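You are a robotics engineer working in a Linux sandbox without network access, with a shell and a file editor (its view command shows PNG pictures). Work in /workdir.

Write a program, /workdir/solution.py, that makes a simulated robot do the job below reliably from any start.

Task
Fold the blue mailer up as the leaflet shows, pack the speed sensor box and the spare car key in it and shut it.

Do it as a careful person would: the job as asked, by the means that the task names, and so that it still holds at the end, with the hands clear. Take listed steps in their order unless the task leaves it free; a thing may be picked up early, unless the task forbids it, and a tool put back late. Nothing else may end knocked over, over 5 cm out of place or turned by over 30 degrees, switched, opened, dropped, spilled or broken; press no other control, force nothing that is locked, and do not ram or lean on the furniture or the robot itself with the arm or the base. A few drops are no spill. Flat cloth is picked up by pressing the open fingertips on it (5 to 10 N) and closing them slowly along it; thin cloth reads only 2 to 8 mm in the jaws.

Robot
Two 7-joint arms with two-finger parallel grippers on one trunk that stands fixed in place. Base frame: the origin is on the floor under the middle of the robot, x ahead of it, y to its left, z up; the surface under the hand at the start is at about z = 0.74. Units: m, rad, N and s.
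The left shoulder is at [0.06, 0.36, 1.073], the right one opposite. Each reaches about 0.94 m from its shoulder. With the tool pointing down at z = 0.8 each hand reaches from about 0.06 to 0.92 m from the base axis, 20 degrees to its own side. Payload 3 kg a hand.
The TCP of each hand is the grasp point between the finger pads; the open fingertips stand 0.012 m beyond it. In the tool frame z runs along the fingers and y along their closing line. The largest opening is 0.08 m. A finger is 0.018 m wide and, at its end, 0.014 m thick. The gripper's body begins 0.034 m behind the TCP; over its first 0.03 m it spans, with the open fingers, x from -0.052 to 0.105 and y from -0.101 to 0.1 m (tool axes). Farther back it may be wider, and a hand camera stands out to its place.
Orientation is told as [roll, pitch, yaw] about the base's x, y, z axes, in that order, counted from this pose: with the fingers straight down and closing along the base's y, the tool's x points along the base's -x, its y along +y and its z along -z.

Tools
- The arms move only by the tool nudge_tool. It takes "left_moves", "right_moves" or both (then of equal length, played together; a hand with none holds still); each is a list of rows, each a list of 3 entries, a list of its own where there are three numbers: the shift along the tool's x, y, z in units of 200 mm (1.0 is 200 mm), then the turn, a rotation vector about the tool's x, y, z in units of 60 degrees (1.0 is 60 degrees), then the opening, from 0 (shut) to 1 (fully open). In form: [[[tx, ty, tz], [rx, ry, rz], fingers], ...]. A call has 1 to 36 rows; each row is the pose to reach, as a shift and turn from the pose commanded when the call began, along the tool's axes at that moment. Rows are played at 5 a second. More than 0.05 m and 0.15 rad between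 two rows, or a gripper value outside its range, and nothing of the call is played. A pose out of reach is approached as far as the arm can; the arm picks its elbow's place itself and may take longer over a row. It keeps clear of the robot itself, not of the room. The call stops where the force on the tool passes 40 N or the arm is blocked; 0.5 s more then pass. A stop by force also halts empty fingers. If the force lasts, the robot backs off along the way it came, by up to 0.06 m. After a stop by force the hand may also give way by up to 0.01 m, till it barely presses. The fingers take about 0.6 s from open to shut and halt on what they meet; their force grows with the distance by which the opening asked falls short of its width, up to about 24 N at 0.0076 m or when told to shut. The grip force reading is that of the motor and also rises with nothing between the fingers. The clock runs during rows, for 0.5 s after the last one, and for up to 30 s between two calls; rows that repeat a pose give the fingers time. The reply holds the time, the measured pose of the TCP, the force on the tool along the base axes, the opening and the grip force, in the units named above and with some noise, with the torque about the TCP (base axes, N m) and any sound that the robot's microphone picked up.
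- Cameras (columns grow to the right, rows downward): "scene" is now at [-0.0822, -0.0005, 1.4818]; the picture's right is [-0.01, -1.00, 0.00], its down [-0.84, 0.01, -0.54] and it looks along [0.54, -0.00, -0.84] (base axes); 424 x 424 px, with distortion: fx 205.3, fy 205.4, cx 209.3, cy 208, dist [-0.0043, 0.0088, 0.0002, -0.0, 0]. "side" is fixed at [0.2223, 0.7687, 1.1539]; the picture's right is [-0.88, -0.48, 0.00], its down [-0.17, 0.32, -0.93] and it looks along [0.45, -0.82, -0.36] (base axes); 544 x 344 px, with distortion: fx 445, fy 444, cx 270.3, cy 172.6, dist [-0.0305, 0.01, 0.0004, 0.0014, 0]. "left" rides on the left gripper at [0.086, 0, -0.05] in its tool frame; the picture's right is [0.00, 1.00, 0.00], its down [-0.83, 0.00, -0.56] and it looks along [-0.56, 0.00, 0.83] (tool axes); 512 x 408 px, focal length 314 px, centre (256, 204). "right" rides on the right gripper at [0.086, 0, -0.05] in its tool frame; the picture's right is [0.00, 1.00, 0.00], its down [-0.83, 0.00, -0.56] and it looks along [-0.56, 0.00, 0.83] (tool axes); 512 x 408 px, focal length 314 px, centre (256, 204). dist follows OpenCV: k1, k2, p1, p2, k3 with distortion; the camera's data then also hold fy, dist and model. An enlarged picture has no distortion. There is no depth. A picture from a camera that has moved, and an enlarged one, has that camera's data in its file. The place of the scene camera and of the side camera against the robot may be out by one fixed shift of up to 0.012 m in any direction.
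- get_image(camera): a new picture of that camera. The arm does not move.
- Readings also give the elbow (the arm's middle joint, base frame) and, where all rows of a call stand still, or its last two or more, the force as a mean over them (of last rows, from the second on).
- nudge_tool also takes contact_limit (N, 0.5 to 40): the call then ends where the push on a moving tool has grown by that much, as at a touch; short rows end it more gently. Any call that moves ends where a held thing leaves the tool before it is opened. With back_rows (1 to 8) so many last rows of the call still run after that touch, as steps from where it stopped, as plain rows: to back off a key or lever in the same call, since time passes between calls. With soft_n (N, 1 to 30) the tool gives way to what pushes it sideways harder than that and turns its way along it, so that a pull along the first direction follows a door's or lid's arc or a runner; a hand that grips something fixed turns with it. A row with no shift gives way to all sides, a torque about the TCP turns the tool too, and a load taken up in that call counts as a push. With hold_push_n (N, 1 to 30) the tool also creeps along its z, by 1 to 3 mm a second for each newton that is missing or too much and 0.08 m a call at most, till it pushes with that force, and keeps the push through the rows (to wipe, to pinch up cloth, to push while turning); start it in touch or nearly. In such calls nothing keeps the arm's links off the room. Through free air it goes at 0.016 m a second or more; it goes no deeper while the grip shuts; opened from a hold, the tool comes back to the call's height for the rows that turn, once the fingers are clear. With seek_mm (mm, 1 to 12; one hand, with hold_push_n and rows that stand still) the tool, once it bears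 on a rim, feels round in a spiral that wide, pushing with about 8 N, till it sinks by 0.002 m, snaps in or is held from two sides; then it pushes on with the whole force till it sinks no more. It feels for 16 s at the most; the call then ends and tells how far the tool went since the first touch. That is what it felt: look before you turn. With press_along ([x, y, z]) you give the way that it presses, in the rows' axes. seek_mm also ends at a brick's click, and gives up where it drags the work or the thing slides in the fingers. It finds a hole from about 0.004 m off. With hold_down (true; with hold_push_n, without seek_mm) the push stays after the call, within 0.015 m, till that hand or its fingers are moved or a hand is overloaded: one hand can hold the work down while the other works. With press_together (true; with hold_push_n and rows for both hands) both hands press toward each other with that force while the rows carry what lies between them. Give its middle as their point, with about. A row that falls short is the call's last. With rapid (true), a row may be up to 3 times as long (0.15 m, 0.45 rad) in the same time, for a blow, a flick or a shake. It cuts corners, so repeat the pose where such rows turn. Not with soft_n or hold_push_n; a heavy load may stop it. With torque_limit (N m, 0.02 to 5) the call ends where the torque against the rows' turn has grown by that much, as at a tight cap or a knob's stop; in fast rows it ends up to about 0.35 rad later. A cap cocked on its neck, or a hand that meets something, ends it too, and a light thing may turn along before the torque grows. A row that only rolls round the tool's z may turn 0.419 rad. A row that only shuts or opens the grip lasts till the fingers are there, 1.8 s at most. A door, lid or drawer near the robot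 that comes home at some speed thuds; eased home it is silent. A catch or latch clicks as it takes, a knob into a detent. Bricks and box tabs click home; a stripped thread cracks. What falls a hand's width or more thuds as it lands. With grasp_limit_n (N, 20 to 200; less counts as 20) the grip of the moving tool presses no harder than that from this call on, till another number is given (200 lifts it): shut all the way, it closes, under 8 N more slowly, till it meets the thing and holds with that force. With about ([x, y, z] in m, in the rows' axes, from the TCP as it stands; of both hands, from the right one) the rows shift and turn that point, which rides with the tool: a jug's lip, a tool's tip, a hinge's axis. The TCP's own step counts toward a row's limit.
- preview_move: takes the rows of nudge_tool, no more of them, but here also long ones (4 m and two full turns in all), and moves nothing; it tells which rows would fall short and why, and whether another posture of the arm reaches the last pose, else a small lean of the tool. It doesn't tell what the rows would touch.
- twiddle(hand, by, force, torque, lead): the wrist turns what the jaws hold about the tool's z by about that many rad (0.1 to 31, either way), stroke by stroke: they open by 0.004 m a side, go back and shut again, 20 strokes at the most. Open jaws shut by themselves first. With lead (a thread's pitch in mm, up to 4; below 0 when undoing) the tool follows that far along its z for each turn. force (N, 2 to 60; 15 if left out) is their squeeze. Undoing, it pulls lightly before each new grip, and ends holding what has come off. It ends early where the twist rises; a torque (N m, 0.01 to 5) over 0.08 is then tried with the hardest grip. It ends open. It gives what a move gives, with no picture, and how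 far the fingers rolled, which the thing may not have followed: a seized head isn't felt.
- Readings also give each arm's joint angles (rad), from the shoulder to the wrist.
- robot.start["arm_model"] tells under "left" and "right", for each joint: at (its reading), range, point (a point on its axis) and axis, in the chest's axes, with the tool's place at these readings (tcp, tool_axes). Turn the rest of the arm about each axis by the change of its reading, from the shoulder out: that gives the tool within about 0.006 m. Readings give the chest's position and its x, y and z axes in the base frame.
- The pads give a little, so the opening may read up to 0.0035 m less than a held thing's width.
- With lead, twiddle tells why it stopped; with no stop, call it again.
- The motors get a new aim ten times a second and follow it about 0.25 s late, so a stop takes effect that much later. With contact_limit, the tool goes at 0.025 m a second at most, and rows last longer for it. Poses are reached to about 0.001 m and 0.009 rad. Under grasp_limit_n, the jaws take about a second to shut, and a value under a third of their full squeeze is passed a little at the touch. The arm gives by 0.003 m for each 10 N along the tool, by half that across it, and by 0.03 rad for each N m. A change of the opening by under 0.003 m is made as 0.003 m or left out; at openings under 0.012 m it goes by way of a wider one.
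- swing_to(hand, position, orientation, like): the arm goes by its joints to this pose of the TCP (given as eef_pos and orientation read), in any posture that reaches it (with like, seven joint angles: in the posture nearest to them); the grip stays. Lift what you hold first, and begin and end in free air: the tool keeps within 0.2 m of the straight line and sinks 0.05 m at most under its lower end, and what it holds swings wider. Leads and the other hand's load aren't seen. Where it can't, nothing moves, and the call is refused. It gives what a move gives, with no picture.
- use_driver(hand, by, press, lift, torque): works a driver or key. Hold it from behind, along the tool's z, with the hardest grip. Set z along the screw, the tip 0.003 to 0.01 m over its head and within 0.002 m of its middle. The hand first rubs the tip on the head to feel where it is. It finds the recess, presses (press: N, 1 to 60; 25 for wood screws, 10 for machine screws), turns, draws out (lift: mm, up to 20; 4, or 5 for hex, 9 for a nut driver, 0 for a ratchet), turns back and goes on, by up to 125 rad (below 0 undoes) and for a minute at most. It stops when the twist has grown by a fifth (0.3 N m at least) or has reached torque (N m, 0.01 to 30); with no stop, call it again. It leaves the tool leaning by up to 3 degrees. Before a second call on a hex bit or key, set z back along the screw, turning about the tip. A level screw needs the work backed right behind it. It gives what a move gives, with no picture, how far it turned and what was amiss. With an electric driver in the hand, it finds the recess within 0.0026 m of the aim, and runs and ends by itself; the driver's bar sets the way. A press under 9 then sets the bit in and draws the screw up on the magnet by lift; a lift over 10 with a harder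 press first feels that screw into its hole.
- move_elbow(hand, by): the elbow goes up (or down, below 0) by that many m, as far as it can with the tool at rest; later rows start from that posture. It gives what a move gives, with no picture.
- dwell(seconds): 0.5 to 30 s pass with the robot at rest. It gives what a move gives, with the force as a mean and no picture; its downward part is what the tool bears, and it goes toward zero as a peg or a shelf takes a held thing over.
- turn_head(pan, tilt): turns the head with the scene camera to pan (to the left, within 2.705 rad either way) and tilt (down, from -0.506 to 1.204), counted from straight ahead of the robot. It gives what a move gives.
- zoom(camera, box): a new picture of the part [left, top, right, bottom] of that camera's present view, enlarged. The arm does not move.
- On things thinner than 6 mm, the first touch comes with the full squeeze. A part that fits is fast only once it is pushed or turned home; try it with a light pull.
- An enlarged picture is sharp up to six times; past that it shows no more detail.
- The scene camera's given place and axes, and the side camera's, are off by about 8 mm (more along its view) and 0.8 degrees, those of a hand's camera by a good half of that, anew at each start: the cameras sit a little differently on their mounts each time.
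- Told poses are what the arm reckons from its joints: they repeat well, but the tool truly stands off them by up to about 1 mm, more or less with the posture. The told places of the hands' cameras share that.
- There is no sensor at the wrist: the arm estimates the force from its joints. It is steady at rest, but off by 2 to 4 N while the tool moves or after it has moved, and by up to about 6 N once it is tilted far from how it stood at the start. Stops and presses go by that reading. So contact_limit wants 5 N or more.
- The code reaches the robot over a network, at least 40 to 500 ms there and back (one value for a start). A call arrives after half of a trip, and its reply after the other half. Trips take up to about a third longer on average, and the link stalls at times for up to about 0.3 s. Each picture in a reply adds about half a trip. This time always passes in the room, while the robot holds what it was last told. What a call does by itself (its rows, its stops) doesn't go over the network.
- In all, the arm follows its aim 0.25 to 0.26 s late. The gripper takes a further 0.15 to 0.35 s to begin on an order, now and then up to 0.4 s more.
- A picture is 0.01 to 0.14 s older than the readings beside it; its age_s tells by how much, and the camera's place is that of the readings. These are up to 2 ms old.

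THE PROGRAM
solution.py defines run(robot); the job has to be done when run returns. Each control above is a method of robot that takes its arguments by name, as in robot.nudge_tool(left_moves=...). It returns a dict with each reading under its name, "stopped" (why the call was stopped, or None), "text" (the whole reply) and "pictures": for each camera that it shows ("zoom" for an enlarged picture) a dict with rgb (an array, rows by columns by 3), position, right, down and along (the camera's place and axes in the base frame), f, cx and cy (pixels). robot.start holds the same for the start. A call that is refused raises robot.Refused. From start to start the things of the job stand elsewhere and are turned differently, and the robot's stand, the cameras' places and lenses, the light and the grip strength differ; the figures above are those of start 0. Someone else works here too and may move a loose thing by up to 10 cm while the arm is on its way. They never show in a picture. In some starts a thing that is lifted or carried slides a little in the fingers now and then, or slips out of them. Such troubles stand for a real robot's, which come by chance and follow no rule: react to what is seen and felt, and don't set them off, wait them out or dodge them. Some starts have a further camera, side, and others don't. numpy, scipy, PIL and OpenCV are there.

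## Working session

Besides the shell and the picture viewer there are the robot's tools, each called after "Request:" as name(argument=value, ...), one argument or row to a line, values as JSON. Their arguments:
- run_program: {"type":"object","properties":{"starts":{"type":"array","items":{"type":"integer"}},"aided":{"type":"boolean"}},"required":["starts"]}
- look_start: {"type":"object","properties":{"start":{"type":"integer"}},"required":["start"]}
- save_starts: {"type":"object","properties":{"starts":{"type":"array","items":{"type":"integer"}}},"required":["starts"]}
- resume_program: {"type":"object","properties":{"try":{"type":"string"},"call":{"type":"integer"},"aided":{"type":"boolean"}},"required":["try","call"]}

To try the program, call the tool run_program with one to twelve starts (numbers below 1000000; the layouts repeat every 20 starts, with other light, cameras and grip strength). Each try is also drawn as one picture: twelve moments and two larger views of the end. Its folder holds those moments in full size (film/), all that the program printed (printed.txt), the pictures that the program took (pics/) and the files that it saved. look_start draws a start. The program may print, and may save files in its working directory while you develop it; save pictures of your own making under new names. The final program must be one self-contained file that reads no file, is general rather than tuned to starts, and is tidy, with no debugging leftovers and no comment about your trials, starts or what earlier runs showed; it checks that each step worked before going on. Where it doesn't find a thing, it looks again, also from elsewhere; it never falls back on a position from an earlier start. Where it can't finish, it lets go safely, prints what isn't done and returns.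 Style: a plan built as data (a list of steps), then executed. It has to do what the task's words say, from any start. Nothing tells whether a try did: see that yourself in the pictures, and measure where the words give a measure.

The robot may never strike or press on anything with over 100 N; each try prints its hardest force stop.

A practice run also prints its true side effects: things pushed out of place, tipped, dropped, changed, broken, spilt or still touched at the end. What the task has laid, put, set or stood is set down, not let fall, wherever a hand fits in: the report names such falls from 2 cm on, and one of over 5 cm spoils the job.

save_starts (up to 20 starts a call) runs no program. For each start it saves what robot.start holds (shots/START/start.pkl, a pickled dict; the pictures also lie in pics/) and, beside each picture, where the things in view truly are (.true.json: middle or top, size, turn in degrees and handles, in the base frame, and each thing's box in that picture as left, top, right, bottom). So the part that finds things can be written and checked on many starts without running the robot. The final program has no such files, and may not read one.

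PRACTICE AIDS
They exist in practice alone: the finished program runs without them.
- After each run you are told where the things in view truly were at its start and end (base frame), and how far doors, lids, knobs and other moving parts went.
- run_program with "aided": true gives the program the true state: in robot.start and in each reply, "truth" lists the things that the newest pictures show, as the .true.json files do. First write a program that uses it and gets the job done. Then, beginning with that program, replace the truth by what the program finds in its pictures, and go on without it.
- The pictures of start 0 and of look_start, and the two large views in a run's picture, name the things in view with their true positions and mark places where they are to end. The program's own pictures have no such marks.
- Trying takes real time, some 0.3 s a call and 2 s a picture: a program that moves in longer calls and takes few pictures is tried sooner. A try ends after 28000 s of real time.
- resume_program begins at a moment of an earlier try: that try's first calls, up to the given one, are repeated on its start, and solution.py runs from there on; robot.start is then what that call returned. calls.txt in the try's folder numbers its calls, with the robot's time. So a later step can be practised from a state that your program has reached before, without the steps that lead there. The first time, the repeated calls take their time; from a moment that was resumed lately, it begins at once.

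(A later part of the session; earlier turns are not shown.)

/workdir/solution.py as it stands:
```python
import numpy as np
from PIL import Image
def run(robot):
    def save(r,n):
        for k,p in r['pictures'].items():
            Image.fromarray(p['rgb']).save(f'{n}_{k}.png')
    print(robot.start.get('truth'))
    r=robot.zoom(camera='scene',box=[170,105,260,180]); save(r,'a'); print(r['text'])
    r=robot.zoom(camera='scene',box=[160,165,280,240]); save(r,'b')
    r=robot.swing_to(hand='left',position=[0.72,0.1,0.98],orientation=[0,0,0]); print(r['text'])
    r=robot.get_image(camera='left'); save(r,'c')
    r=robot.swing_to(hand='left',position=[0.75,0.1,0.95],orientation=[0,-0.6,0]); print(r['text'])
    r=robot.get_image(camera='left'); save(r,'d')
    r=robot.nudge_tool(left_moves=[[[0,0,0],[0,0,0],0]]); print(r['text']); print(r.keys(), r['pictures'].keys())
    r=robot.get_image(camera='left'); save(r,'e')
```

```bash
cd /workdir; ls -R runs; cat runs/002_start17/calls.txt; cd runs/002_start17; python3 -c "
from PIL import Image
import glob
for f in glob.glob('*.png'): print(f,Image.open(f).size)"
```

```text
runs:
002_start17

runs/002_start17:
a_zoom.png
b_zoom.png
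c_left.png
calls.txt
d_left.png
e_left.png
film
film.png
pics
printed.txt
solution.py

runs/002_start17/film:
00_0s.png
01_0s.png
02_0s.png
03_6s.png
04_6s.png
05_6s.png
06_6s.png
07_6s.png
08_6s.png
09_8s.png
10_8s.png
11_8s.png

runs/002_start17/pics:
000_left.json
000_left.png
000_right.json
000_right.png
000_scene.json
000_scene.png
000_side.json
000_side.png
001_zoom.json
001_zoom.png
002_zoom.json
002_zoom.png
004_left.json
004_left.png
007_left.json
007_left.png
009_left.json
009_left.png
1 0.1 s zoom
2 0.6 s zoom
3 3.0 s swing_to
4 3.2 s get_image
5 5.6 s swing_to
6 5.8 s get_image
7 7.5 s nudge_tool
8 7.8 s get_image
b_zoom.png (424, 424)
d_left.png (512, 408)
a_zoom.png (424, 424)
c_left.png (512, 408)
e_left.png (512, 408)
film.png (1280, 1000)
```

View /workdir/runs/002_start17/film.png

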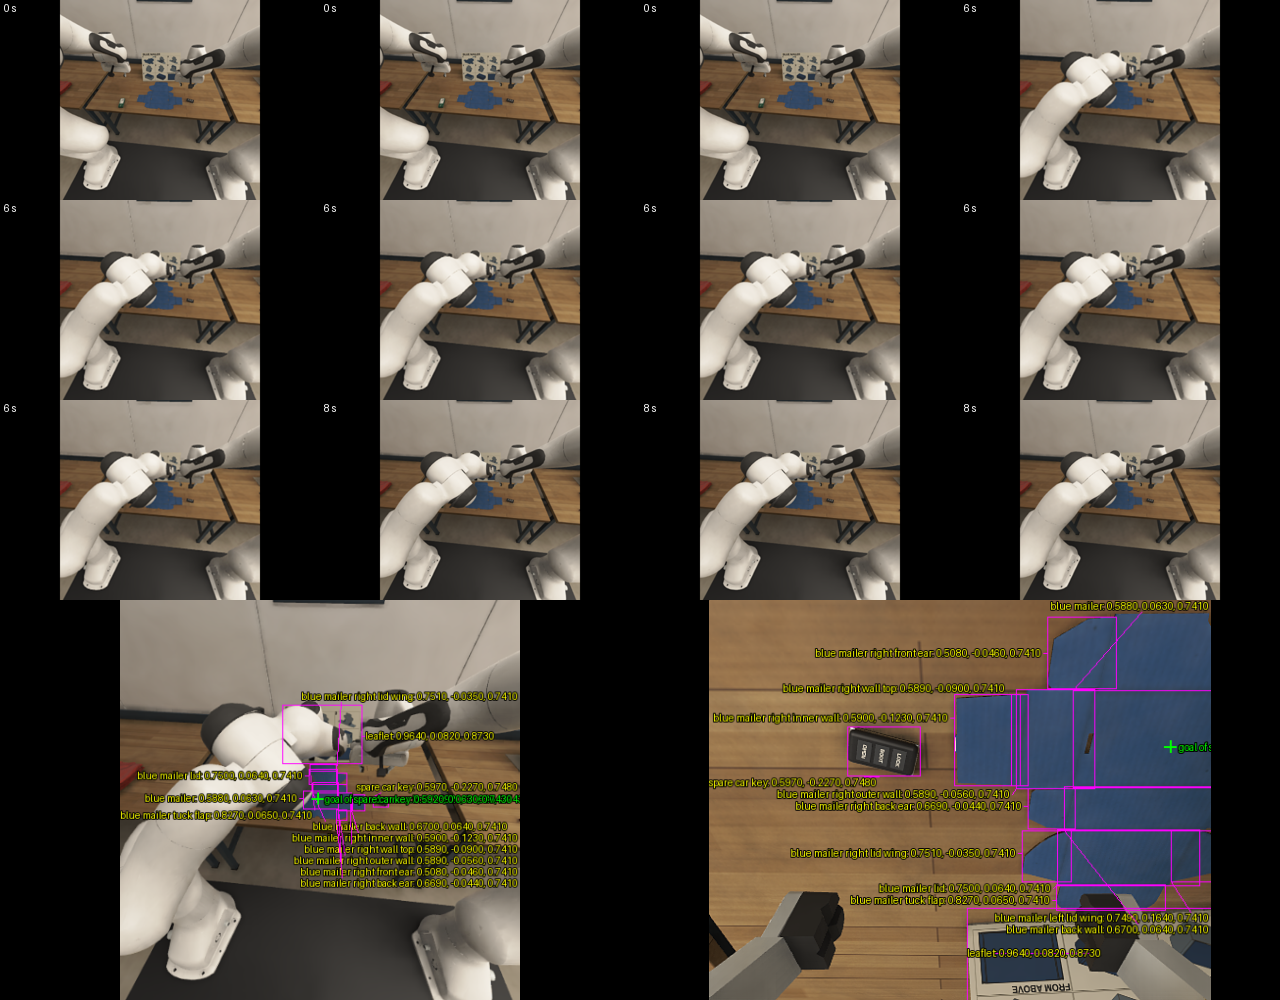

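```bash
cd /workdir/runs/002_start17; python3 -c "
from PIL import Image
a=Image.open('a_zoom.png').resize((848,848),Image.LANCZOS)
b=Image.open('e_left.png').rotate(180).resize((1064,848),Image.LANCZOS)
M=Image.new('RGB',(848+1064,848));M.paste(a,(0,0));M.paste(b,(848,0));M.save('/workdir/pics/m.png')"
```

```text
(no output)
```

View /workdir/pics/m.png

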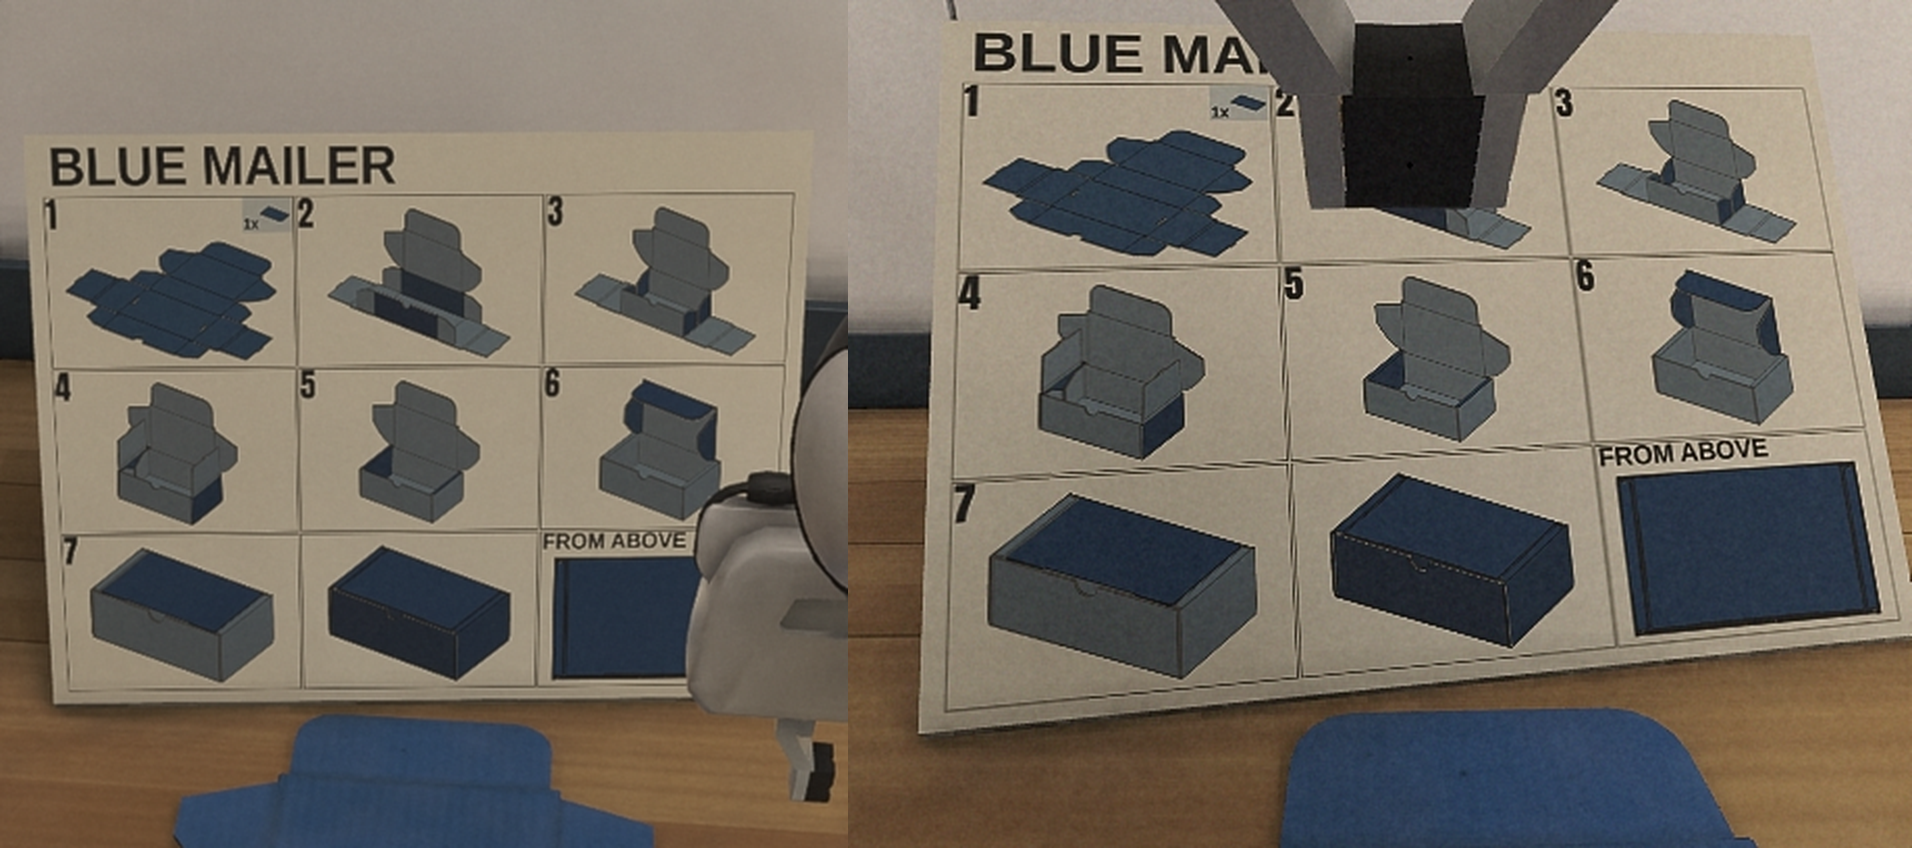

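```bash
mkdir -p /workdir/dev && cd /workdir/dev; cat > lib0.py <<'E'
import numpy as np, pickle, cv2
from scipy.spatial.transform import Rotation as Rot
R0=np.diag([-1.,1.,-1.])
def A(*a): return np.array(a,float)
def rot(axis,deg):
    axis=np.asarray(axis,float)
    return Rot.from_rotvec(axis/np.linalg.norm(axis)*np.radians(deg)).as_matrix()
X,Y,Z=np.eye(3)
def rpy2R(o): return Rot.from_euler('xyz',o).as_matrix()@R0
def R2rpy(R): return Rot.from_matrix(R@R0.T).as_euler('xyz')
def rv(R): return Rot.from_matrix(R).as_rotvec()
class Bot:
    def __init__(s,robot):
        s.r=robot; s.last=robot.start; s.n=0
        s.cmd={h:s.meas(h) for h in('left','right')}
        s.grip={h:min(1,max(0,s.last[h+'_opening']/0.08)) for h in('left','right')}
        s.T={}; s.note(s.last)
    def note(s,r):
        s.last=r
        t=r.get('truth')
        if t:
            for x in (t['things'] if isinstance(t,dict) else t): s.T[x['name'].replace('blue mailer ','')]=x
    def meas(s,h): return A(*s.last[h+'_eef_pos']),rpy2R(s.last[h+'_orientation'])
    def force(s,h): return A(*s.last.get(h+'_mean force',s.last[h+'_contact_force']))
    def swing(s,h,p,R,**k):
        s.note(s.r.swing_to(hand=h,position=list(map(float,p)),orientation=list(map(float,R2rpy(R))),**k))
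        s.cmd[h]=(A(*p),R) if not s.last['stopped'] else s.meas(h)
    def rows(s,paths,**k):
        n=max(len(v) for v in paths.values())
        for i in range(0,n,36):
            args={}
            for h,P in paths.items():
                P=(list(P)+[P[-1]]*n)[:n][i:i+36]
                p0,Q=s.cmd[h]
                args[h+'_moves']=[[list(map(float,Q.T@(p-p0)/0.2)),list(map(float,rv(Q.T@R)/np.radians(60))),float(g)] for p,R,g in P]
                s.cmd[h]=(P[-1][0],P[-1][1]); s.grip[h]=P[-1][2]
            s.note(s.r.nudge_tool(**args,**k))
            if s.last['stopped']:
                for h in paths: s.cmd[h]=s.meas(h)
                print('   stopped:',s.last['stopped'])
                return False
        return True
    def line(s,h,wps,step=0.03,turn=0.12):
        p0,Q=s.cmd[h]; g0=s.grip[h]; out=[]
        for w in wps:
            p,R,g=(list(w)+[None,None])[:3] if isinstance(w,tuple) else (w,None,None)
            p=p0 if p is None else A(*p); R=Q if R is None else R; g=g0 if g is None else g
            v=rv(Q.T@R); n=max(1,int(np.ceil(max(np.linalg.norm(p-p0)/step,np.linalg.norm(v)/turn))))
            out+=[(p0+(p-p0)*i/n,Q@Rot.from_rotvec(v*i/n).as_matrix(),g0+(g-g0)*i/n) for i in range(1,n+1)]
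            p0,Q,g0=p,R,g
        return out
    def go(s,h,*wps,step=0.03,turn=0.12,**k): return s.rows({h:s.line(h,wps,step,turn)},**k)
    def pic(s,cam,name=None,box=None):
        r=s.r.zoom(camera=cam,box=[int(b) for b in box]) if box is not None else s.r.get_image(camera=cam)
        s.note(r); p=list(r['pictures'].values())[0]
        if name:
            cv2.imwrite(name+'.png',p['rgb'][:,:,::-1]); pickle.dump(p,open(name+'.pkl','wb'))
        return p
    def st(s,h,tag=''):
        p,R=s.meas(h); print(tag,h,'t',s.last['clock'],'p',p,'err mm',np.round((p-s.cmd[h][0])*1e3,1),'rerr',np.round(rv(R@s.cmd[h][1].T),3),'F',s.force(h),'op',s.last[h+'_opening'])
    def angles(s,tag=''):
        print(tag,{k:v['now'] for k,v in s.T.items() if 'now' in v and abs(v['now'])>0.5}, s.T['blue mailer']['centre'],s.T['blue mailer']['yaw'],s.T['blue mailer']['tilt'])
def project(c,P):
    d=np.asarray(P)-c['position']; z=d@c['along']; x=d@c['right']/z; y=d@c['down']/z
    if 'dist' in c and c['dist'] is not None:
        k1,k2,p1,p2,k3=c['dist']; r=x*x+y*y; f=1+k1*r+k2*r*r+k3*r**3
        x,y=x*f+2*p1*x*y+p2*(r+2*x*x),y*f+p1*(r+2*y*y)+2*p2*x*y
    return np.stack([c['cx']+c['f']*x,c['cy']+c.get('fy',c['f'])*y],-1)
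def zoomat(b,cam,c,P,rad,name):
    u=project(c,P); r=max(rad*c['f']/np.linalg.norm(P-c['position']),20); H,W=c['rgb'].shape[:2]
    rx=r*W/H
    x0=np.clip(u[0]-rx,0,W-2*rx); y0=np.clip(u[1]-r,0,H-2*r)
    return b.pic(cam,name,[x0,y0,x0+2*rx,y0+2*r])
E
cat > e1.py <<'E'
def run(robot):
    b=Bot(robot)
    print(type(robot.start['truth']))
    c=A(0.588,0.063,0.7425)
    b.swing('right',A(0.45,-0.4,1.05),R0)
    Rd=rot(Y,34)@R0
    i=0
    for dx,dy,h in[(0.05,0,0.36),(0,0.12,0.16),(0.15,0.06,0.16),(-0.04,0,0.16),(0.2,0,0.16)]:
        p=c+A(dx,dy,h)-Rd@A(0.086,0,-0.05)
        b.swing('left',p,Rd); b.st('left')
        b.pic('left',f'top{i}'); b.pic('left',f'topz{i}',[128,40,384,244]); i+=1
    print(b.T)
    # look at the gripper
    b.swing('left',A(0.55,0.15,1.0),R0)
    b.go('left',(None,None,0.5))
    for i,(yaw) in enumerate([0,90]):
        b.swing('left',A(0.55,0.15,1.0),rot(Z,-yaw)@R0)
        Rr=rot(Z,90)@rot(Y,-56)@R0
        b.swing('right',A(0.55,-0.1,1.02)-Rr@A(0.086,0,-0.05),Rr); b.st('right');b.st('left')
        b.pic('right',f'g{i}'); b.pic('right',f'gz{i}',[166,110,346,254])
E
cat lib0.py e1.py > ../solution.py
```

```text
(no output)
```

Request:
run_program(
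  starts=[17],
  aided=true,
)

```text
start 17: the program crashed; ended at 3 s after 2 calls; force stops 0; side effects: none; picture: runs/003_start17/film.png
truly, at the start (base frame, m): blue mailer middle [0.588, 0.063, 0.741], turned -89.0 degrees; speed sensor box middle [0.503, 0.408, 0.75], turned 7.0 degrees; blue mailer inside top [0.592, 0.063, 0.743], turned -89.0 degrees; spare car key middle [0.597, -0.227, 0.748], turned -106.0 degrees; blue mailer right inner wall middle [0.59, -0.123, 0.741], turned to -0.0 degrees (shut 90.0, open 0.0); blue mailer right wall top middle [0.589, -0.09, 0.741], turned to -0.0 degrees (shut 90.0, open 0.0); blue mailer right outer wall middle [0.589, -0.056, 0.741], turned to -0.0 degrees (shut 90.0, open 0.0); blue mailer right front ear middle [0.508, -0.046, 0.741], turned to -0.0 degrees (shut 90.0, open 0.0); blue mailer right back ear middle [0.669, -0.044, 0.741], turned to 0.0 degrees (shut 90.0, open 0.0); blue mailer left inner wall middle [0.585, 0.248, 0.741], turned to -0.0 degrees (shut 90.0, open 0.0); blue mailer front wall middle [0.506, 0.062, 0.741], turned to 0.0 degrees (shut 90.0, open 0.0); blue mailer left wall top middle [0.586, 0.215, 0.741], turned to -0.0 degrees (shut 90.0, open 0.0); blue mailer right lid wing middle [0.751, -0.035, 0.741], turned to 0.0 degrees (shut 90.0, open 0.0); blue mailer back wall middle [0.67, 0.064, 0.741], turned to -0.0 degrees (shut 90.0, open 0.0); blue mailer left outer wall middle [0.586, 0.182, 0.741], turned to -0.0 degrees (shut 90.0, open 0.0); blue mailer left front ear middle [0.506, 0.169, 0.741], turned to -0.0 degrees (shut 90.0, open 0.0)
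truly, at the end (base frame, m): blue mailer middle [0.588, 0.063, 0.741], turned -89.0 degrees; speed sensor box middle [0.503, 0.408, 0.75], turned 7.0 degrees; blue mailer inside top [0.592, 0.063, 0.743], turned -89.0 degrees; spare car key middle [0.597, -0.227, 0.748], turned -106.0 degrees; blue mailer left inner wall middle [0.585, 0.248, 0.741], turned to -0.0 degrees (shut 90.0, open 0.0); blue mailer left wall top middle [0.586, 0.215, 0.741], turned to -0.0 degrees (shut 90.0, open 0.0); blue mailer left outer wall middle [0.586, 0.182, 0.741], turned to -0.0 degrees (shut 90.0, open 0.0); blue mailer left front ear middle [0.506, 0.169, 0.741], turned to -0.0 degrees (shut 90.0, open 0.0); blue mailer left back ear middle [0.667, 0.171, 0.741], turned to 0.0 degrees (shut 90.0, open 0.0); blue mailer left lid wing middle [0.749, 0.164, 0.741], turned to 0.0 degrees (shut 90.0, open 0.0); blue mailer front wall middle [0.506, 0.062, 0.741], turned to 0.0 degrees (shut 90.0, open 0.0); blue mailer back wall middle [0.67, 0.064, 0.741], turned to -0.0 degrees (shut 90.0, open 0.0); blue mailer right inner wall middle [0.59, -0.123, 0.741], turned to -0.0 degrees (shut 90.0, open 0.0)
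truly, parts that move: blue mailer right inner wall turns from 90 (shut) to 0 (open) degrees: -0 at the start, -0 to -0 on the way, -0 at the end; blue mailer right wall top turns from 90 (shut) to 0 (open) degrees: -0 at the start, -0 to -0 on the way, -0 at the end; blue mailer right outer wall turns from 90 (shut) to 0 (open) degrees: -0 at the start, -0 to -0 on the way, -0 at the end; blue mailer right front ear turns from 90 (shut) to 0 (open) degrees: -0 at the start, -0 to -0 on the way, -0 at the end; blue mailer right back ear turns from 90 (shut) to 0 (open) degrees: 0 at the start, 0 to 0 on the way, 0 at the end; blue mailer left inner wall turns from 90 (shut) to 0 (open) degrees: -0 at the start, -0 to -0 on the way, -0 at the end; blue mailer front wall turns from 90 (shut) to 0 (open) degrees: 0 at the start, 0 to 0 on the way, 0 at the end; blue mailer left wall top turns from 90 (shut) to 0 (open) degrees: -0 at the start, -0 to -0 on the way, -0 at the end
<class 'list'>
Traceback (most recent call last):
  File "solution.py", line 83, in run
    b.swing('left',p,Rd); b.st('left')
    ~~~~~~~^^^^^^^^^^^^^
  File "solution.py", line 26, in swing
    s.note(s.r.swing_to(hand=h,position=list(map(float,p)),orientation=list(map(float,R2rpy(R))),**k))
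           ~~~~~~~~~~~~^^^^^^^^^^^^^^^^^^^^^^^^^^^^^^^^^^^^^^^^^^^^^^^^^^^^^^^^^^^^^^^^^^^^^^^^^^^^^^
Refused: it found no way there; nothing moved
```

```bash
cd /workdir/dev; cat >> lib0.py <<'E'
def skew(a): return np.array([[0,-a[2],a[1]],[a[2],0,-a[0]],[-a[1],a[0],0]])
class Kin:
    def __init__(s,start,h):
        m=start['arm_model'][h]; C=np.array(start['chest axes']).T; o=A(*start['chest position'])
        s.q0=A(*m['at']); s.lim=np.array(m['range']); s.pt=np.array(m['point'])@C.T+o
        s.ax=np.array(m['axis'])@C.T; s.ax/=np.linalg.norm(s.ax,axis=1)[:,None]
        s.p=C@A(*m['tcp'])+o; s.R=Rot.from_matrix(C@np.array(m['tool_axes']).T).as_matrix()
        s.K=[skew(a) for a in s.ax]
    def fk(s,q):
        R=np.eye(3); t=np.zeros(3); P=[];W=[]
        for i in range(7):
            P.append(R@s.pt[i]+t); W.append(R@s.ax[i]); d=q[i]-s.q0[i]; K=s.K[i]
            Ri=np.eye(3)+np.sin(d)*K+(1-np.cos(d))*K@K
            t=t+R@(s.pt[i]-Ri@s.pt[i]); R=R@Ri
        return R@s.p+t,R@s.R,np.array(P),np.array(W)
    def ik(s,p,R,q,it=60,margin=0.05):
        q=np.array(q,float); lo=s.lim[:,0]+margin; hi=s.lim[:,1]-margin
        for _ in range(it):
            pp,RR,P,W=s.fk(q); e=np.r_[p-pp,0.3*rv(R@RR.T)]
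            if np.linalg.norm(e)<1e-4: break
            J=np.vstack([np.cross(W,pp-P).T,0.3*W.T])
            for _ in range(3):
                dq=J.T@np.linalg.solve(J@J.T+1e-4*np.eye(6),e)
                bad=((q<=lo)&(dq<0))|((q>=hi)&(dq>0))
                if not bad.any(): break
                J[:,bad]=0
            q=np.clip(q+dq*min(1,0.3/max(1e-9,abs(dq).max())),lo,hi)
        return q,np.linalg.norm(e)
E
cat > e1.py <<'E'
def run(robot):
    b=Bot(robot)
    c=A(0.588,0.063,0.7425)
    b.swing('right',A(0.45,-0.4,1.05),R0)
    Rd=rot(Y,20)@R0
    i=0
    for dx,dy,h in[(-0.02,0,0.3),(-0.02,0.12,0.16),(0.10,0.06,0.16),(-0.06,0,0.16),(0.14,0,0.16)]:
        p=c+A(dx,dy,h)-Rd@A(0.086,0,-0.05)
        try: b.swing('left',p,Rd); b.st('left')
        except robot.Refused as e: print(e); continue
        b.pic('left',f'top{i}'); b.pic('left',f'topz{i}',[128,40,384,244]); i+=1
    pickle.dump(b.T,open('T.pkl','wb'))
    b.swing('left',A(0.55,0.15,1.0),R0)
    b.go('left',(None,None,0.5))
    for i,(yaw) in enumerate([0,90]):
        b.swing('left',A(0.55,0.15,1.0),rot(Z,yaw)@R0)
        Rr=rot(Z,90)@rot(Y,-56)@R0
        b.swing('right',A(0.55,-0.1,1.02)-Rr@A(0.086,0,-0.05),Rr); b.st('right');b.st('left')
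        b.pic('right',f'g{i}'); b.pic('right',f'gz{i}',[166,110,346,254])
E
cat lib0.py e1.py > ../solution.py
```

```text
(no output)
```

Request:
run_program(
  starts=[17],
  aided=true,
)

```text
start 17: the program ran to its end; ended at 29 s after 24 calls; force stops 0; side effects: none; picture: runs/004_start17/film.png
truly, at the start (base frame, m): blue mailer middle [0.588, 0.063, 0.741], turned -89.0 degrees; speed sensor box middle [0.503, 0.408, 0.75], turned 7.0 degrees; blue mailer inside top [0.592, 0.063, 0.743], turned -89.0 degrees; spare car key middle [0.597, -0.227, 0.748], turned -106.0 degrees; blue mailer right inner wall middle [0.59, -0.123, 0.741], turned to -0.0 degrees (shut 90.0, open 0.0); blue mailer right wall top middle [0.589, -0.09, 0.741], turned to -0.0 degrees (shut 90.0, open 0.0); blue mailer right outer wall middle [0.589, -0.056, 0.741], turned to -0.0 degrees (shut 90.0, open 0.0); blue mailer right front ear middle [0.508, -0.046, 0.741], turned to -0.0 degrees (shut 90.0, open 0.0); blue mailer right back ear middle [0.669, -0.044, 0.741], turned to 0.0 degrees (shut 90.0, open 0.0); blue mailer left inner wall middle [0.585, 0.248, 0.741], turned to -0.0 degrees (shut 90.0, open 0.0); blue mailer front wall middle [0.506, 0.062, 0.741], turned to 0.0 degrees (shut 90.0, open 0.0); blue mailer left wall top middle [0.586, 0.215, 0.741], turned to -0.0 degrees (shut 90.0, open 0.0); blue mailer right lid wing middle [0.751, -0.035, 0.741], turned to 0.0 degrees (shut 90.0, open 0.0); blue mailer back wall middle [0.67, 0.064, 0.741], turned to -0.0 degrees (shut 90.0, open 0.0); blue mailer left outer wall middle [0.586, 0.182, 0.741], turned to -0.0 degrees (shut 90.0, open 0.0); blue mailer left front ear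 middle [0.506, 0.169, 0.741], turned to -0.0 degrees (shut 90.0, open 0.0)
truly, at the end (base frame, m): blue mailer middle [0.588, 0.063, 0.741], turned -89.0 degrees; speed sensor box middle [0.503, 0.408, 0.75], turned 7.0 degrees; blue mailer inside top [0.592, 0.063, 0.743], turned -89.0 degrees; spare car key middle [0.597, -0.227, 0.748], turned -106.0 degrees; blue mailer left outer wall middle [0.586, 0.182, 0.741], turned to -0.0 degrees (shut 90.0, open 0.0); blue mailer left front ear middle [0.506, 0.169, 0.741], turned to -0.0 degrees (shut 90.0, open 0.0); blue mailer left wall top middle [0.586, 0.215, 0.741], turned to -0.0 degrees (shut 90.0, open 0.0); blue mailer front wall middle [0.506, 0.062, 0.741], turned to 0.0 degrees (shut 90.0, open 0.0); blue mailer left inner wall middle [0.585, 0.248, 0.741], turned to -0.0 degrees (shut 90.0, open 0.0); blue mailer left back ear middle [0.667, 0.171, 0.741], turned to 0.0 degrees (shut 90.0, open 0.0); blue mailer back wall middle [0.67, 0.064, 0.741], turned to -0.0 degrees (shut 90.0, open 0.0); blue mailer left lid wing middle [0.749, 0.164, 0.741], turned to 0.0 degrees (shut 90.0, open 0.0); blue mailer right front ear middle [0.508, -0.046, 0.741], turned to -0.0 degrees (shut 90.0, open 0.0); blue mailer right outer wall middle [0.589, -0.056, 0.741], turned to -0.0 degrees (shut 90.0, open 0.0); blue mailer right wall top middle [0.589, -0.09, 0.741], turned to -0.0 degrees (shut 90.0, open 0.0); blue mailer lid middle [0.75, 0.064, 0.741], turned to -0.0 degrees (shut 90.0, open 0.0)
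truly, parts that move: blue mailer right inner wall turns from 90 (shut) to 0 (open) degrees: -0 at the start, -0 to -0 on the way, -0 at the end; blue mailer right wall top turns from 90 (shut) to 0 (open) degrees: -0 at the start, -0 to -0 on the way, -0 at the end; blue mailer right outer wall turns from 90 (shut) to 0 (open) degrees: -0 at the start, -0 to -0 on the way, -0 at the end; blue mailer right front ear turns from 90 (shut) to 0 (open) degrees: -0 at the start, -0 to -0 on the way, -0 at the end; blue mailer right back ear turns from 90 (shut) to 0 (open) degrees: 0 at the start, 0 to 0 on the way, 0 at the end; blue mailer left inner wall turns from 90 (shut) to 0 (open) degrees: -0 at the start, -0 to -0 on the way, -0 at the end; blue mailer front wall turns from 90 (shut) to 0 (open) degrees: 0 at the start, 0 to 0 on the way, 0 at the end; blue mailer left wall top turns from 90 (shut) to 0 (open) degrees: -0 at the start, -0 to -0 on the way, -0 at the end
 left t 4.7 p [0.6319 0.0636 0.9658] err mm [ 0.2  0.6 -0.3] rerr [ 0.002 -0.002 -0.001] F [-1.1  1.   1. ] op 0.0801
 left t 6.8 p [0.6315 0.1834 0.8264] err mm [-0.2  0.4  0.3] rerr [-0.002 -0.002 -0.001] F [0.8 1.9 0.7] op 0.0801
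 left t 10.0 p [0.7519 0.1237 0.8256] err mm [ 0.2  0.7 -0.5] rerr [0.003 0.002 0.003] F [-1.3  0.3 -0.8] op 0.0801
 left t 13.3 p [0.592  0.0628 0.8264] err mm [ 0.3 -0.2  0.3] rerr [-0.002 -0.    -0.006] F [-0.6  0.5 -0.2] op 0.0801
it found no way there; nothing moved
 right t 22.2 p [ 0.5497 -0.0094  1.0636] err mm [-0.3  1.1  0.3] rerr [-0.     0.006  0.001] F [ 0.8 -3.5 -3.1] op 0.0801
 left t 22.2 p [0.5499 0.1501 0.9998] err mm [-0.1  0.1 -0.2] rerr [-0.004  0.001  0.002] F [ 0.8 -0.9 -1.9] op 0.0399
 right t 28.2 p [ 0.5504 -0.0107  1.063 ] err mm [ 0.4 -0.2 -0.3] rerr [0.001 0.    0.   ] F [ 0.5 -2.6 -3.3] op 0.0801
 left t 28.2 p [0.5501 0.1499 0.9994] err mm [ 0.1 -0.1 -0.6] rerr [-0.004 -0.001  0.   ] F [-0.7 -1.4  0.5] op 0.0399
```

```bash
cd /workdir/dev; cat > mont.py <<'E'
import sys,cv2,numpy as np
# usage: mont.py cols height files...
cols=int(sys.argv[1]);H=int(sys.argv[2]);ims=[]
import os
for f in sys.argv[3:]:
    im=cv2.imread(f)
    if im is None: print('missing',f); continue
    im=cv2.resize(im,(int(im.shape[1]*H/im.shape[0]),H),interpolation=cv2.INTER_AREA if H<im.shape[0] else cv2.INTER_CUBIC)
    cv2.putText(im,os.path.basename(f)[:-4],(4,14),0,0.5,(0,255,255),1); ims.append(im)
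W=max(i.shape[1] for i in ims); rows=(len(ims)+cols-1)//cols
M=np.zeros((rows*H,cols*W,3),np.uint8)
for k,im in enumerate(ims): M[k//cols*H:k//cols*H+H,k%cols*W:k%cols*W+im.shape[1]]=im
cv2.imwrite('/workdir/pics/m.png',M)
E
cd ../runs/004_start17; python3 ../../dev/mont.py 3 408 top0.png top1.png top2.png g0.png gz0.png gz1.png
python3 - <<'E'
import sys; sys.path.insert(0,'/workdir/dev')
from lib0 import *
T=pickle.load(open('T.pkl','rb'))
c=A(*T['blue mailer']['centre']); 
fw=A(*T['tuck flap']['centre'])-A(*T['front wall']['centre']) if 'tuck flap' in T else None
th=np.arctan2(fw[1],fw[0]); print(np.degrees(th))
Q=rot(Z,np.degrees(th))
for k,v in T.items():
    print(k,{a:np.round((np.array(v[a])-c)@Q*1e3,1).tolist() for a in('centre','pivot','handles','top') if a in v},v.get('size'))
# ortho
out=[]
for n in ['top0','top1','top2']:
    p=pickle.load(open(n+'.pkl','rb'))
    u,v=np.meshgrid(np.arange(240,-240,-0.5),np.arange(290,-140,-0.5))
    P=c+np.stack([v,u,0*u+2],-1)@Q.T/1e3
    m=project(p,P).astype('f4'); out.append(cv2.remap(p['rgb'],m[...,0]-.5,m[...,1]-.5,cv2.INTER_CUBIC))
o=out[0].copy()
for x in range(-240,240,20):
    cv2.line(o,((240-x)*2,0),((240-x)*2,8),(255,255,0));cv2.putText(o,str(x),((240-x)*2-12,20),0,0.3,(255,255,0))
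for y in range(-140,290,20):
    cv2.line(o,(0,(290-y)*2),(8,(290-y)*2),(255,255,0));cv2.putText(o,str(y),(10,(290-y)*2+3),0,0.3,(255,255,0))
cv2.imwrite('/workdir/pics/o.png',o[:,:,::-1])
E
```

```text
0.5354589855645342
blue mailer {'centre': [0.0, 0.0, 0.0]} [0.176, 0.103, 0.003]
speed sensor box {'centre': [-81.8, 345.8, 9.0]} [0.1, 0.04, 0.02]
inside {'top': [4.0, -0.0, 2.0]} [0.132, 0.076]
spare car key {'centre': [6.3, -290.1, 7.0]} [0.068, 0.036, 0.016]
right inner wall {'centre': [0.3, -186.0, 0.0], 'pivot': [-0.5, -156.0, 0.0], 'handles': [[0.0, -209.0, 0.0]]} None
right wall top {'centre': [-0.4, -153.0, 0.0], 'pivot': [-0.4, -150.0, 0.0]} None
right outer wall {'centre': [-0.1, -119.0, 0.0], 'pivot': [0.2, -89.0, 0.0]} None
right front ear {'centre': [-81.0, -108.2, 0.0], 'pivot': [-82.8, -85.2, 0.0], 'handles': [[-77.2, -125.3, 0.0]]} None
right back ear {'centre': [80.0, -107.8, 0.0], 'pivot': [82.2, -84.8, 0.0], 'handles': [[76.8, -124.7, 0.0]]} None
left inner wall {'centre': [-1.3, 185.0, 0.0], 'pivot': [-0.5, 156.0, 0.0], 'handles': [[-1.1, 208.0, 0.0]]} None
front wall {'centre': [-82.0, -0.2, 0.0], 'pivot': [-52.0, -0.5, 0.0]} None
left wall top {'centre': [-0.6, 152.0, 0.0], 'pivot': [-0.6, 149.0, 0.0]} None
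right lid wing {'centre': [162.1, -99.5, 0.0], 'pivot': [160.3, -77.5, 0.0], 'handles': [[171.9, -120.6, 0.0]]} None
back wall {'centre': [82.0, 0.2, 0.0], 'pivot': [51.0, -0.5, 0.0]} None
left outer wall {'centre': [-0.9, 119.0, 0.0], 'pivot': [-0.2, 88.0, 0.0]} None
left front ear {'centre': [-81.0, 106.8, 0.0], 'pivot': [-83.2, 84.8, 0.0], 'handles': [[-77.8, 123.7, 0.0]]} None
left back ear {'centre': [80.0, 107.3, 0.0], 'pivot': [81.8, 84.2, 0.0], 'handles': [[76.2, 124.3, 0.0]]} None
left lid wing {'centre': [161.9, 99.5, 0.0], 'pivot': [159.7, 76.5, 0.0], 'handles': [[172.1, 121.4, 0.0]]} None
lid {'centre': [162.0, -0.5, 0.0], 'pivot': [112.0, -0.0, 0.0]} None
tuck flap {'centre': [239.0, -0.2, 0.0], 'pivot': [212.0, 0.0, 0.0], 'handles': [[258.0, 0.6, 0.0]]} None
leaflet {'centre': [376.2, 15.5, 132.0]} [0.42, 0.193, 0.265]
```

View /workdir/pics/m.png

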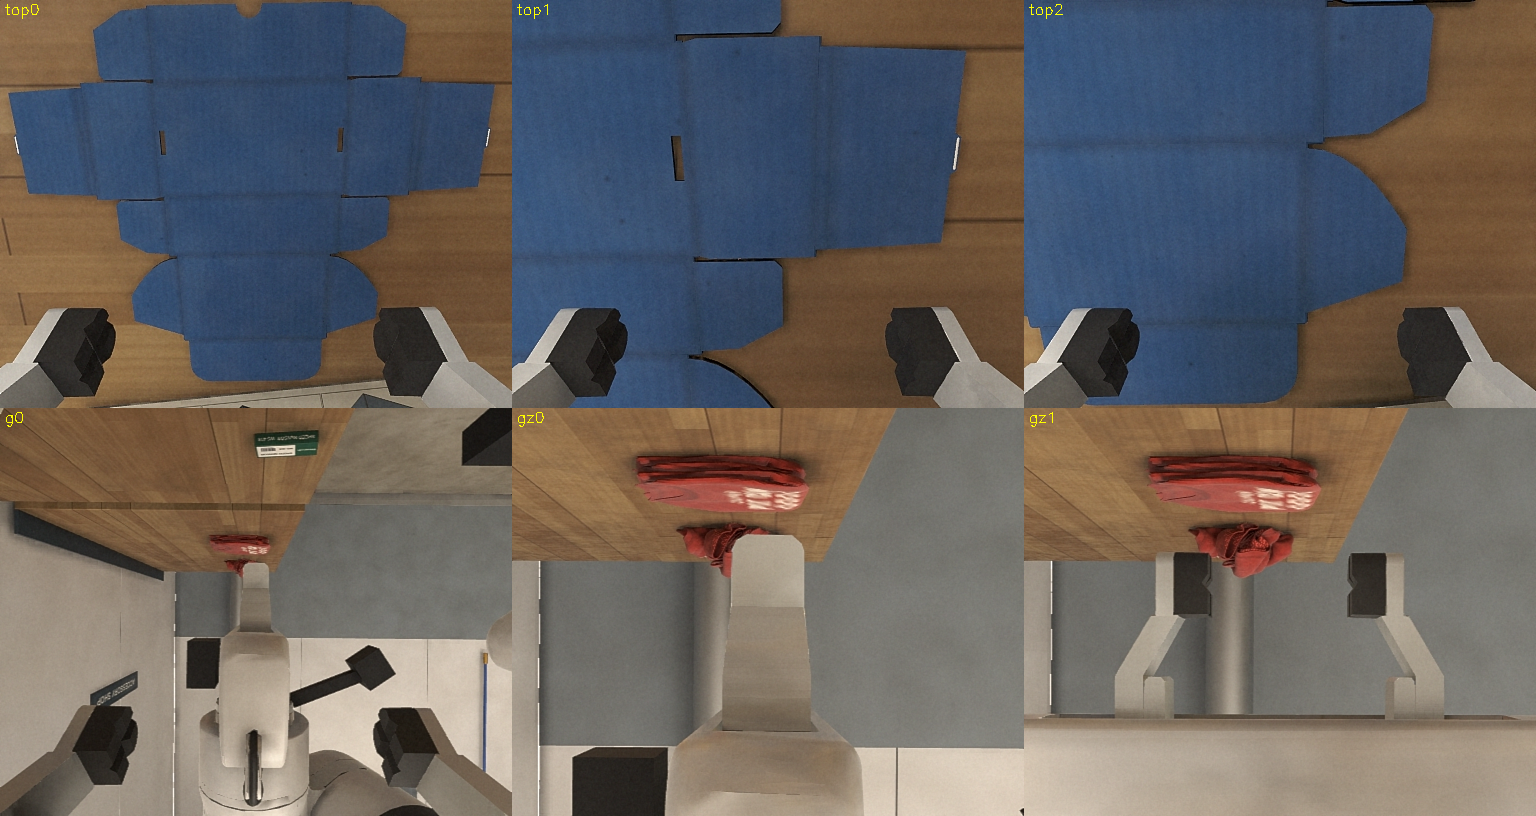

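View /workdir/pics/o.png

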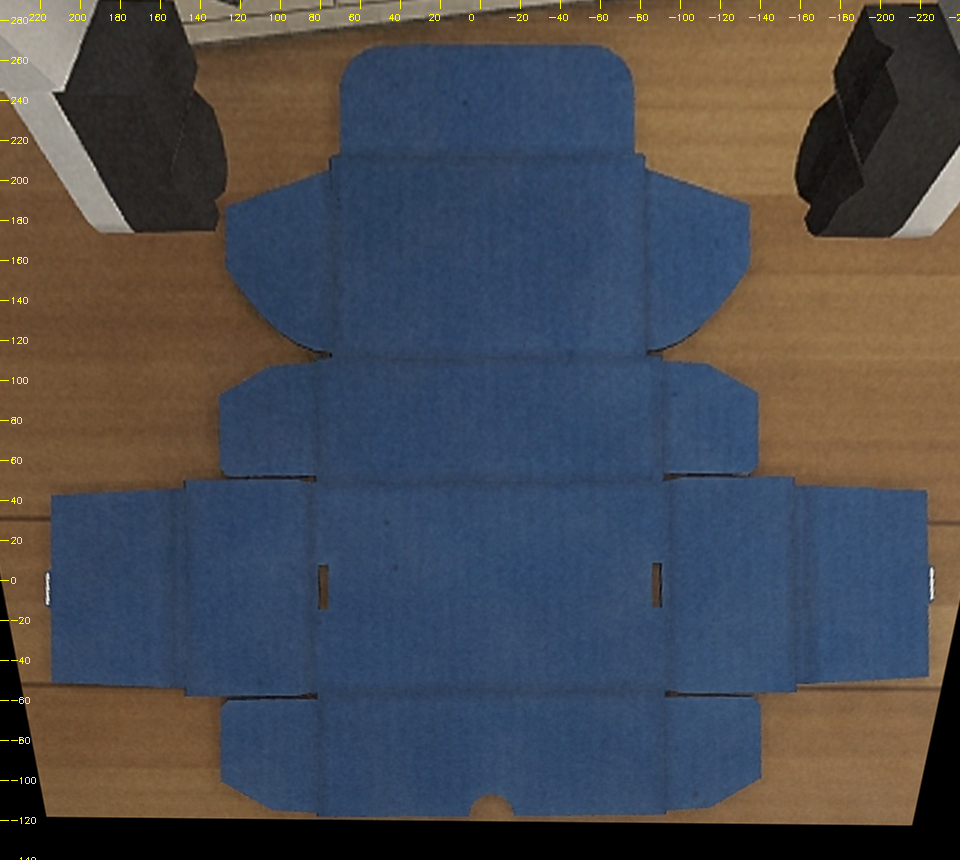

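```bash
cd /workdir/dev; cat > e2.py <<'E'
def run(robot):
    b=Bot(robot)
    c=A(0.588,0.063,0.74); Q=rot(Z,0.55)
    W=lambda u,v,z:c+Q@A(u,v,z)/1e3
    RL=Q@rot(Z,-90)@R0; RR=Q@rot(X,20)@rot(Z,90)@R0
    b.swing('left',W(0,260,100),RL); b.go('left',(None,None,0))
    b.swing('right',W(20,-70,100),RR); b.go('right',(None,None,0))
    for (u,v) in[(0,260),(0,180)]:
        b.go('left',W(u,v,22)); b.st('left','above')
        for z in[15,14,13,12,11,10,9]:
            b.go('left',W(u,v,z)); print(z,b.meas('left')[0][2],b.force('left'))
            if b.force('left')[2]>12:break
        b.go('left',W(u,v,25))
    b.go('right',W(20,-70,22))
    b.go('right',W(20,-70,10),contact_limit=8); b.st('right','touch')
    b.go('right',(None,),(None,),(None,),(None,),hold_push_n=15,hold_down=True); b.st('right','hold'); print(b.last['text'][-600:])
    b.go('left',W(-130,55,30),W(-130,55,12.8)); b.st('left')
    b.pic('side','a0')
    for u in [-128,-127,-126,-125]:
        b.go('left',W(u,55,12.8)); b.st('left',u)
    b.pic('scene','a1');b.angles()
    for a in[3,6,10,15,20]:
        r=60
        b.go('left',W(-51.5-r*np.cos(np.radians(a))-13.5,55,12.8+r*np.sin(np.radians(a)))); b.st('left',a); b.angles()
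    b.pic('side','a2');b.angles()
E
cat lib0.py e2.py > ../solution.py
```

```text
(no output)
```

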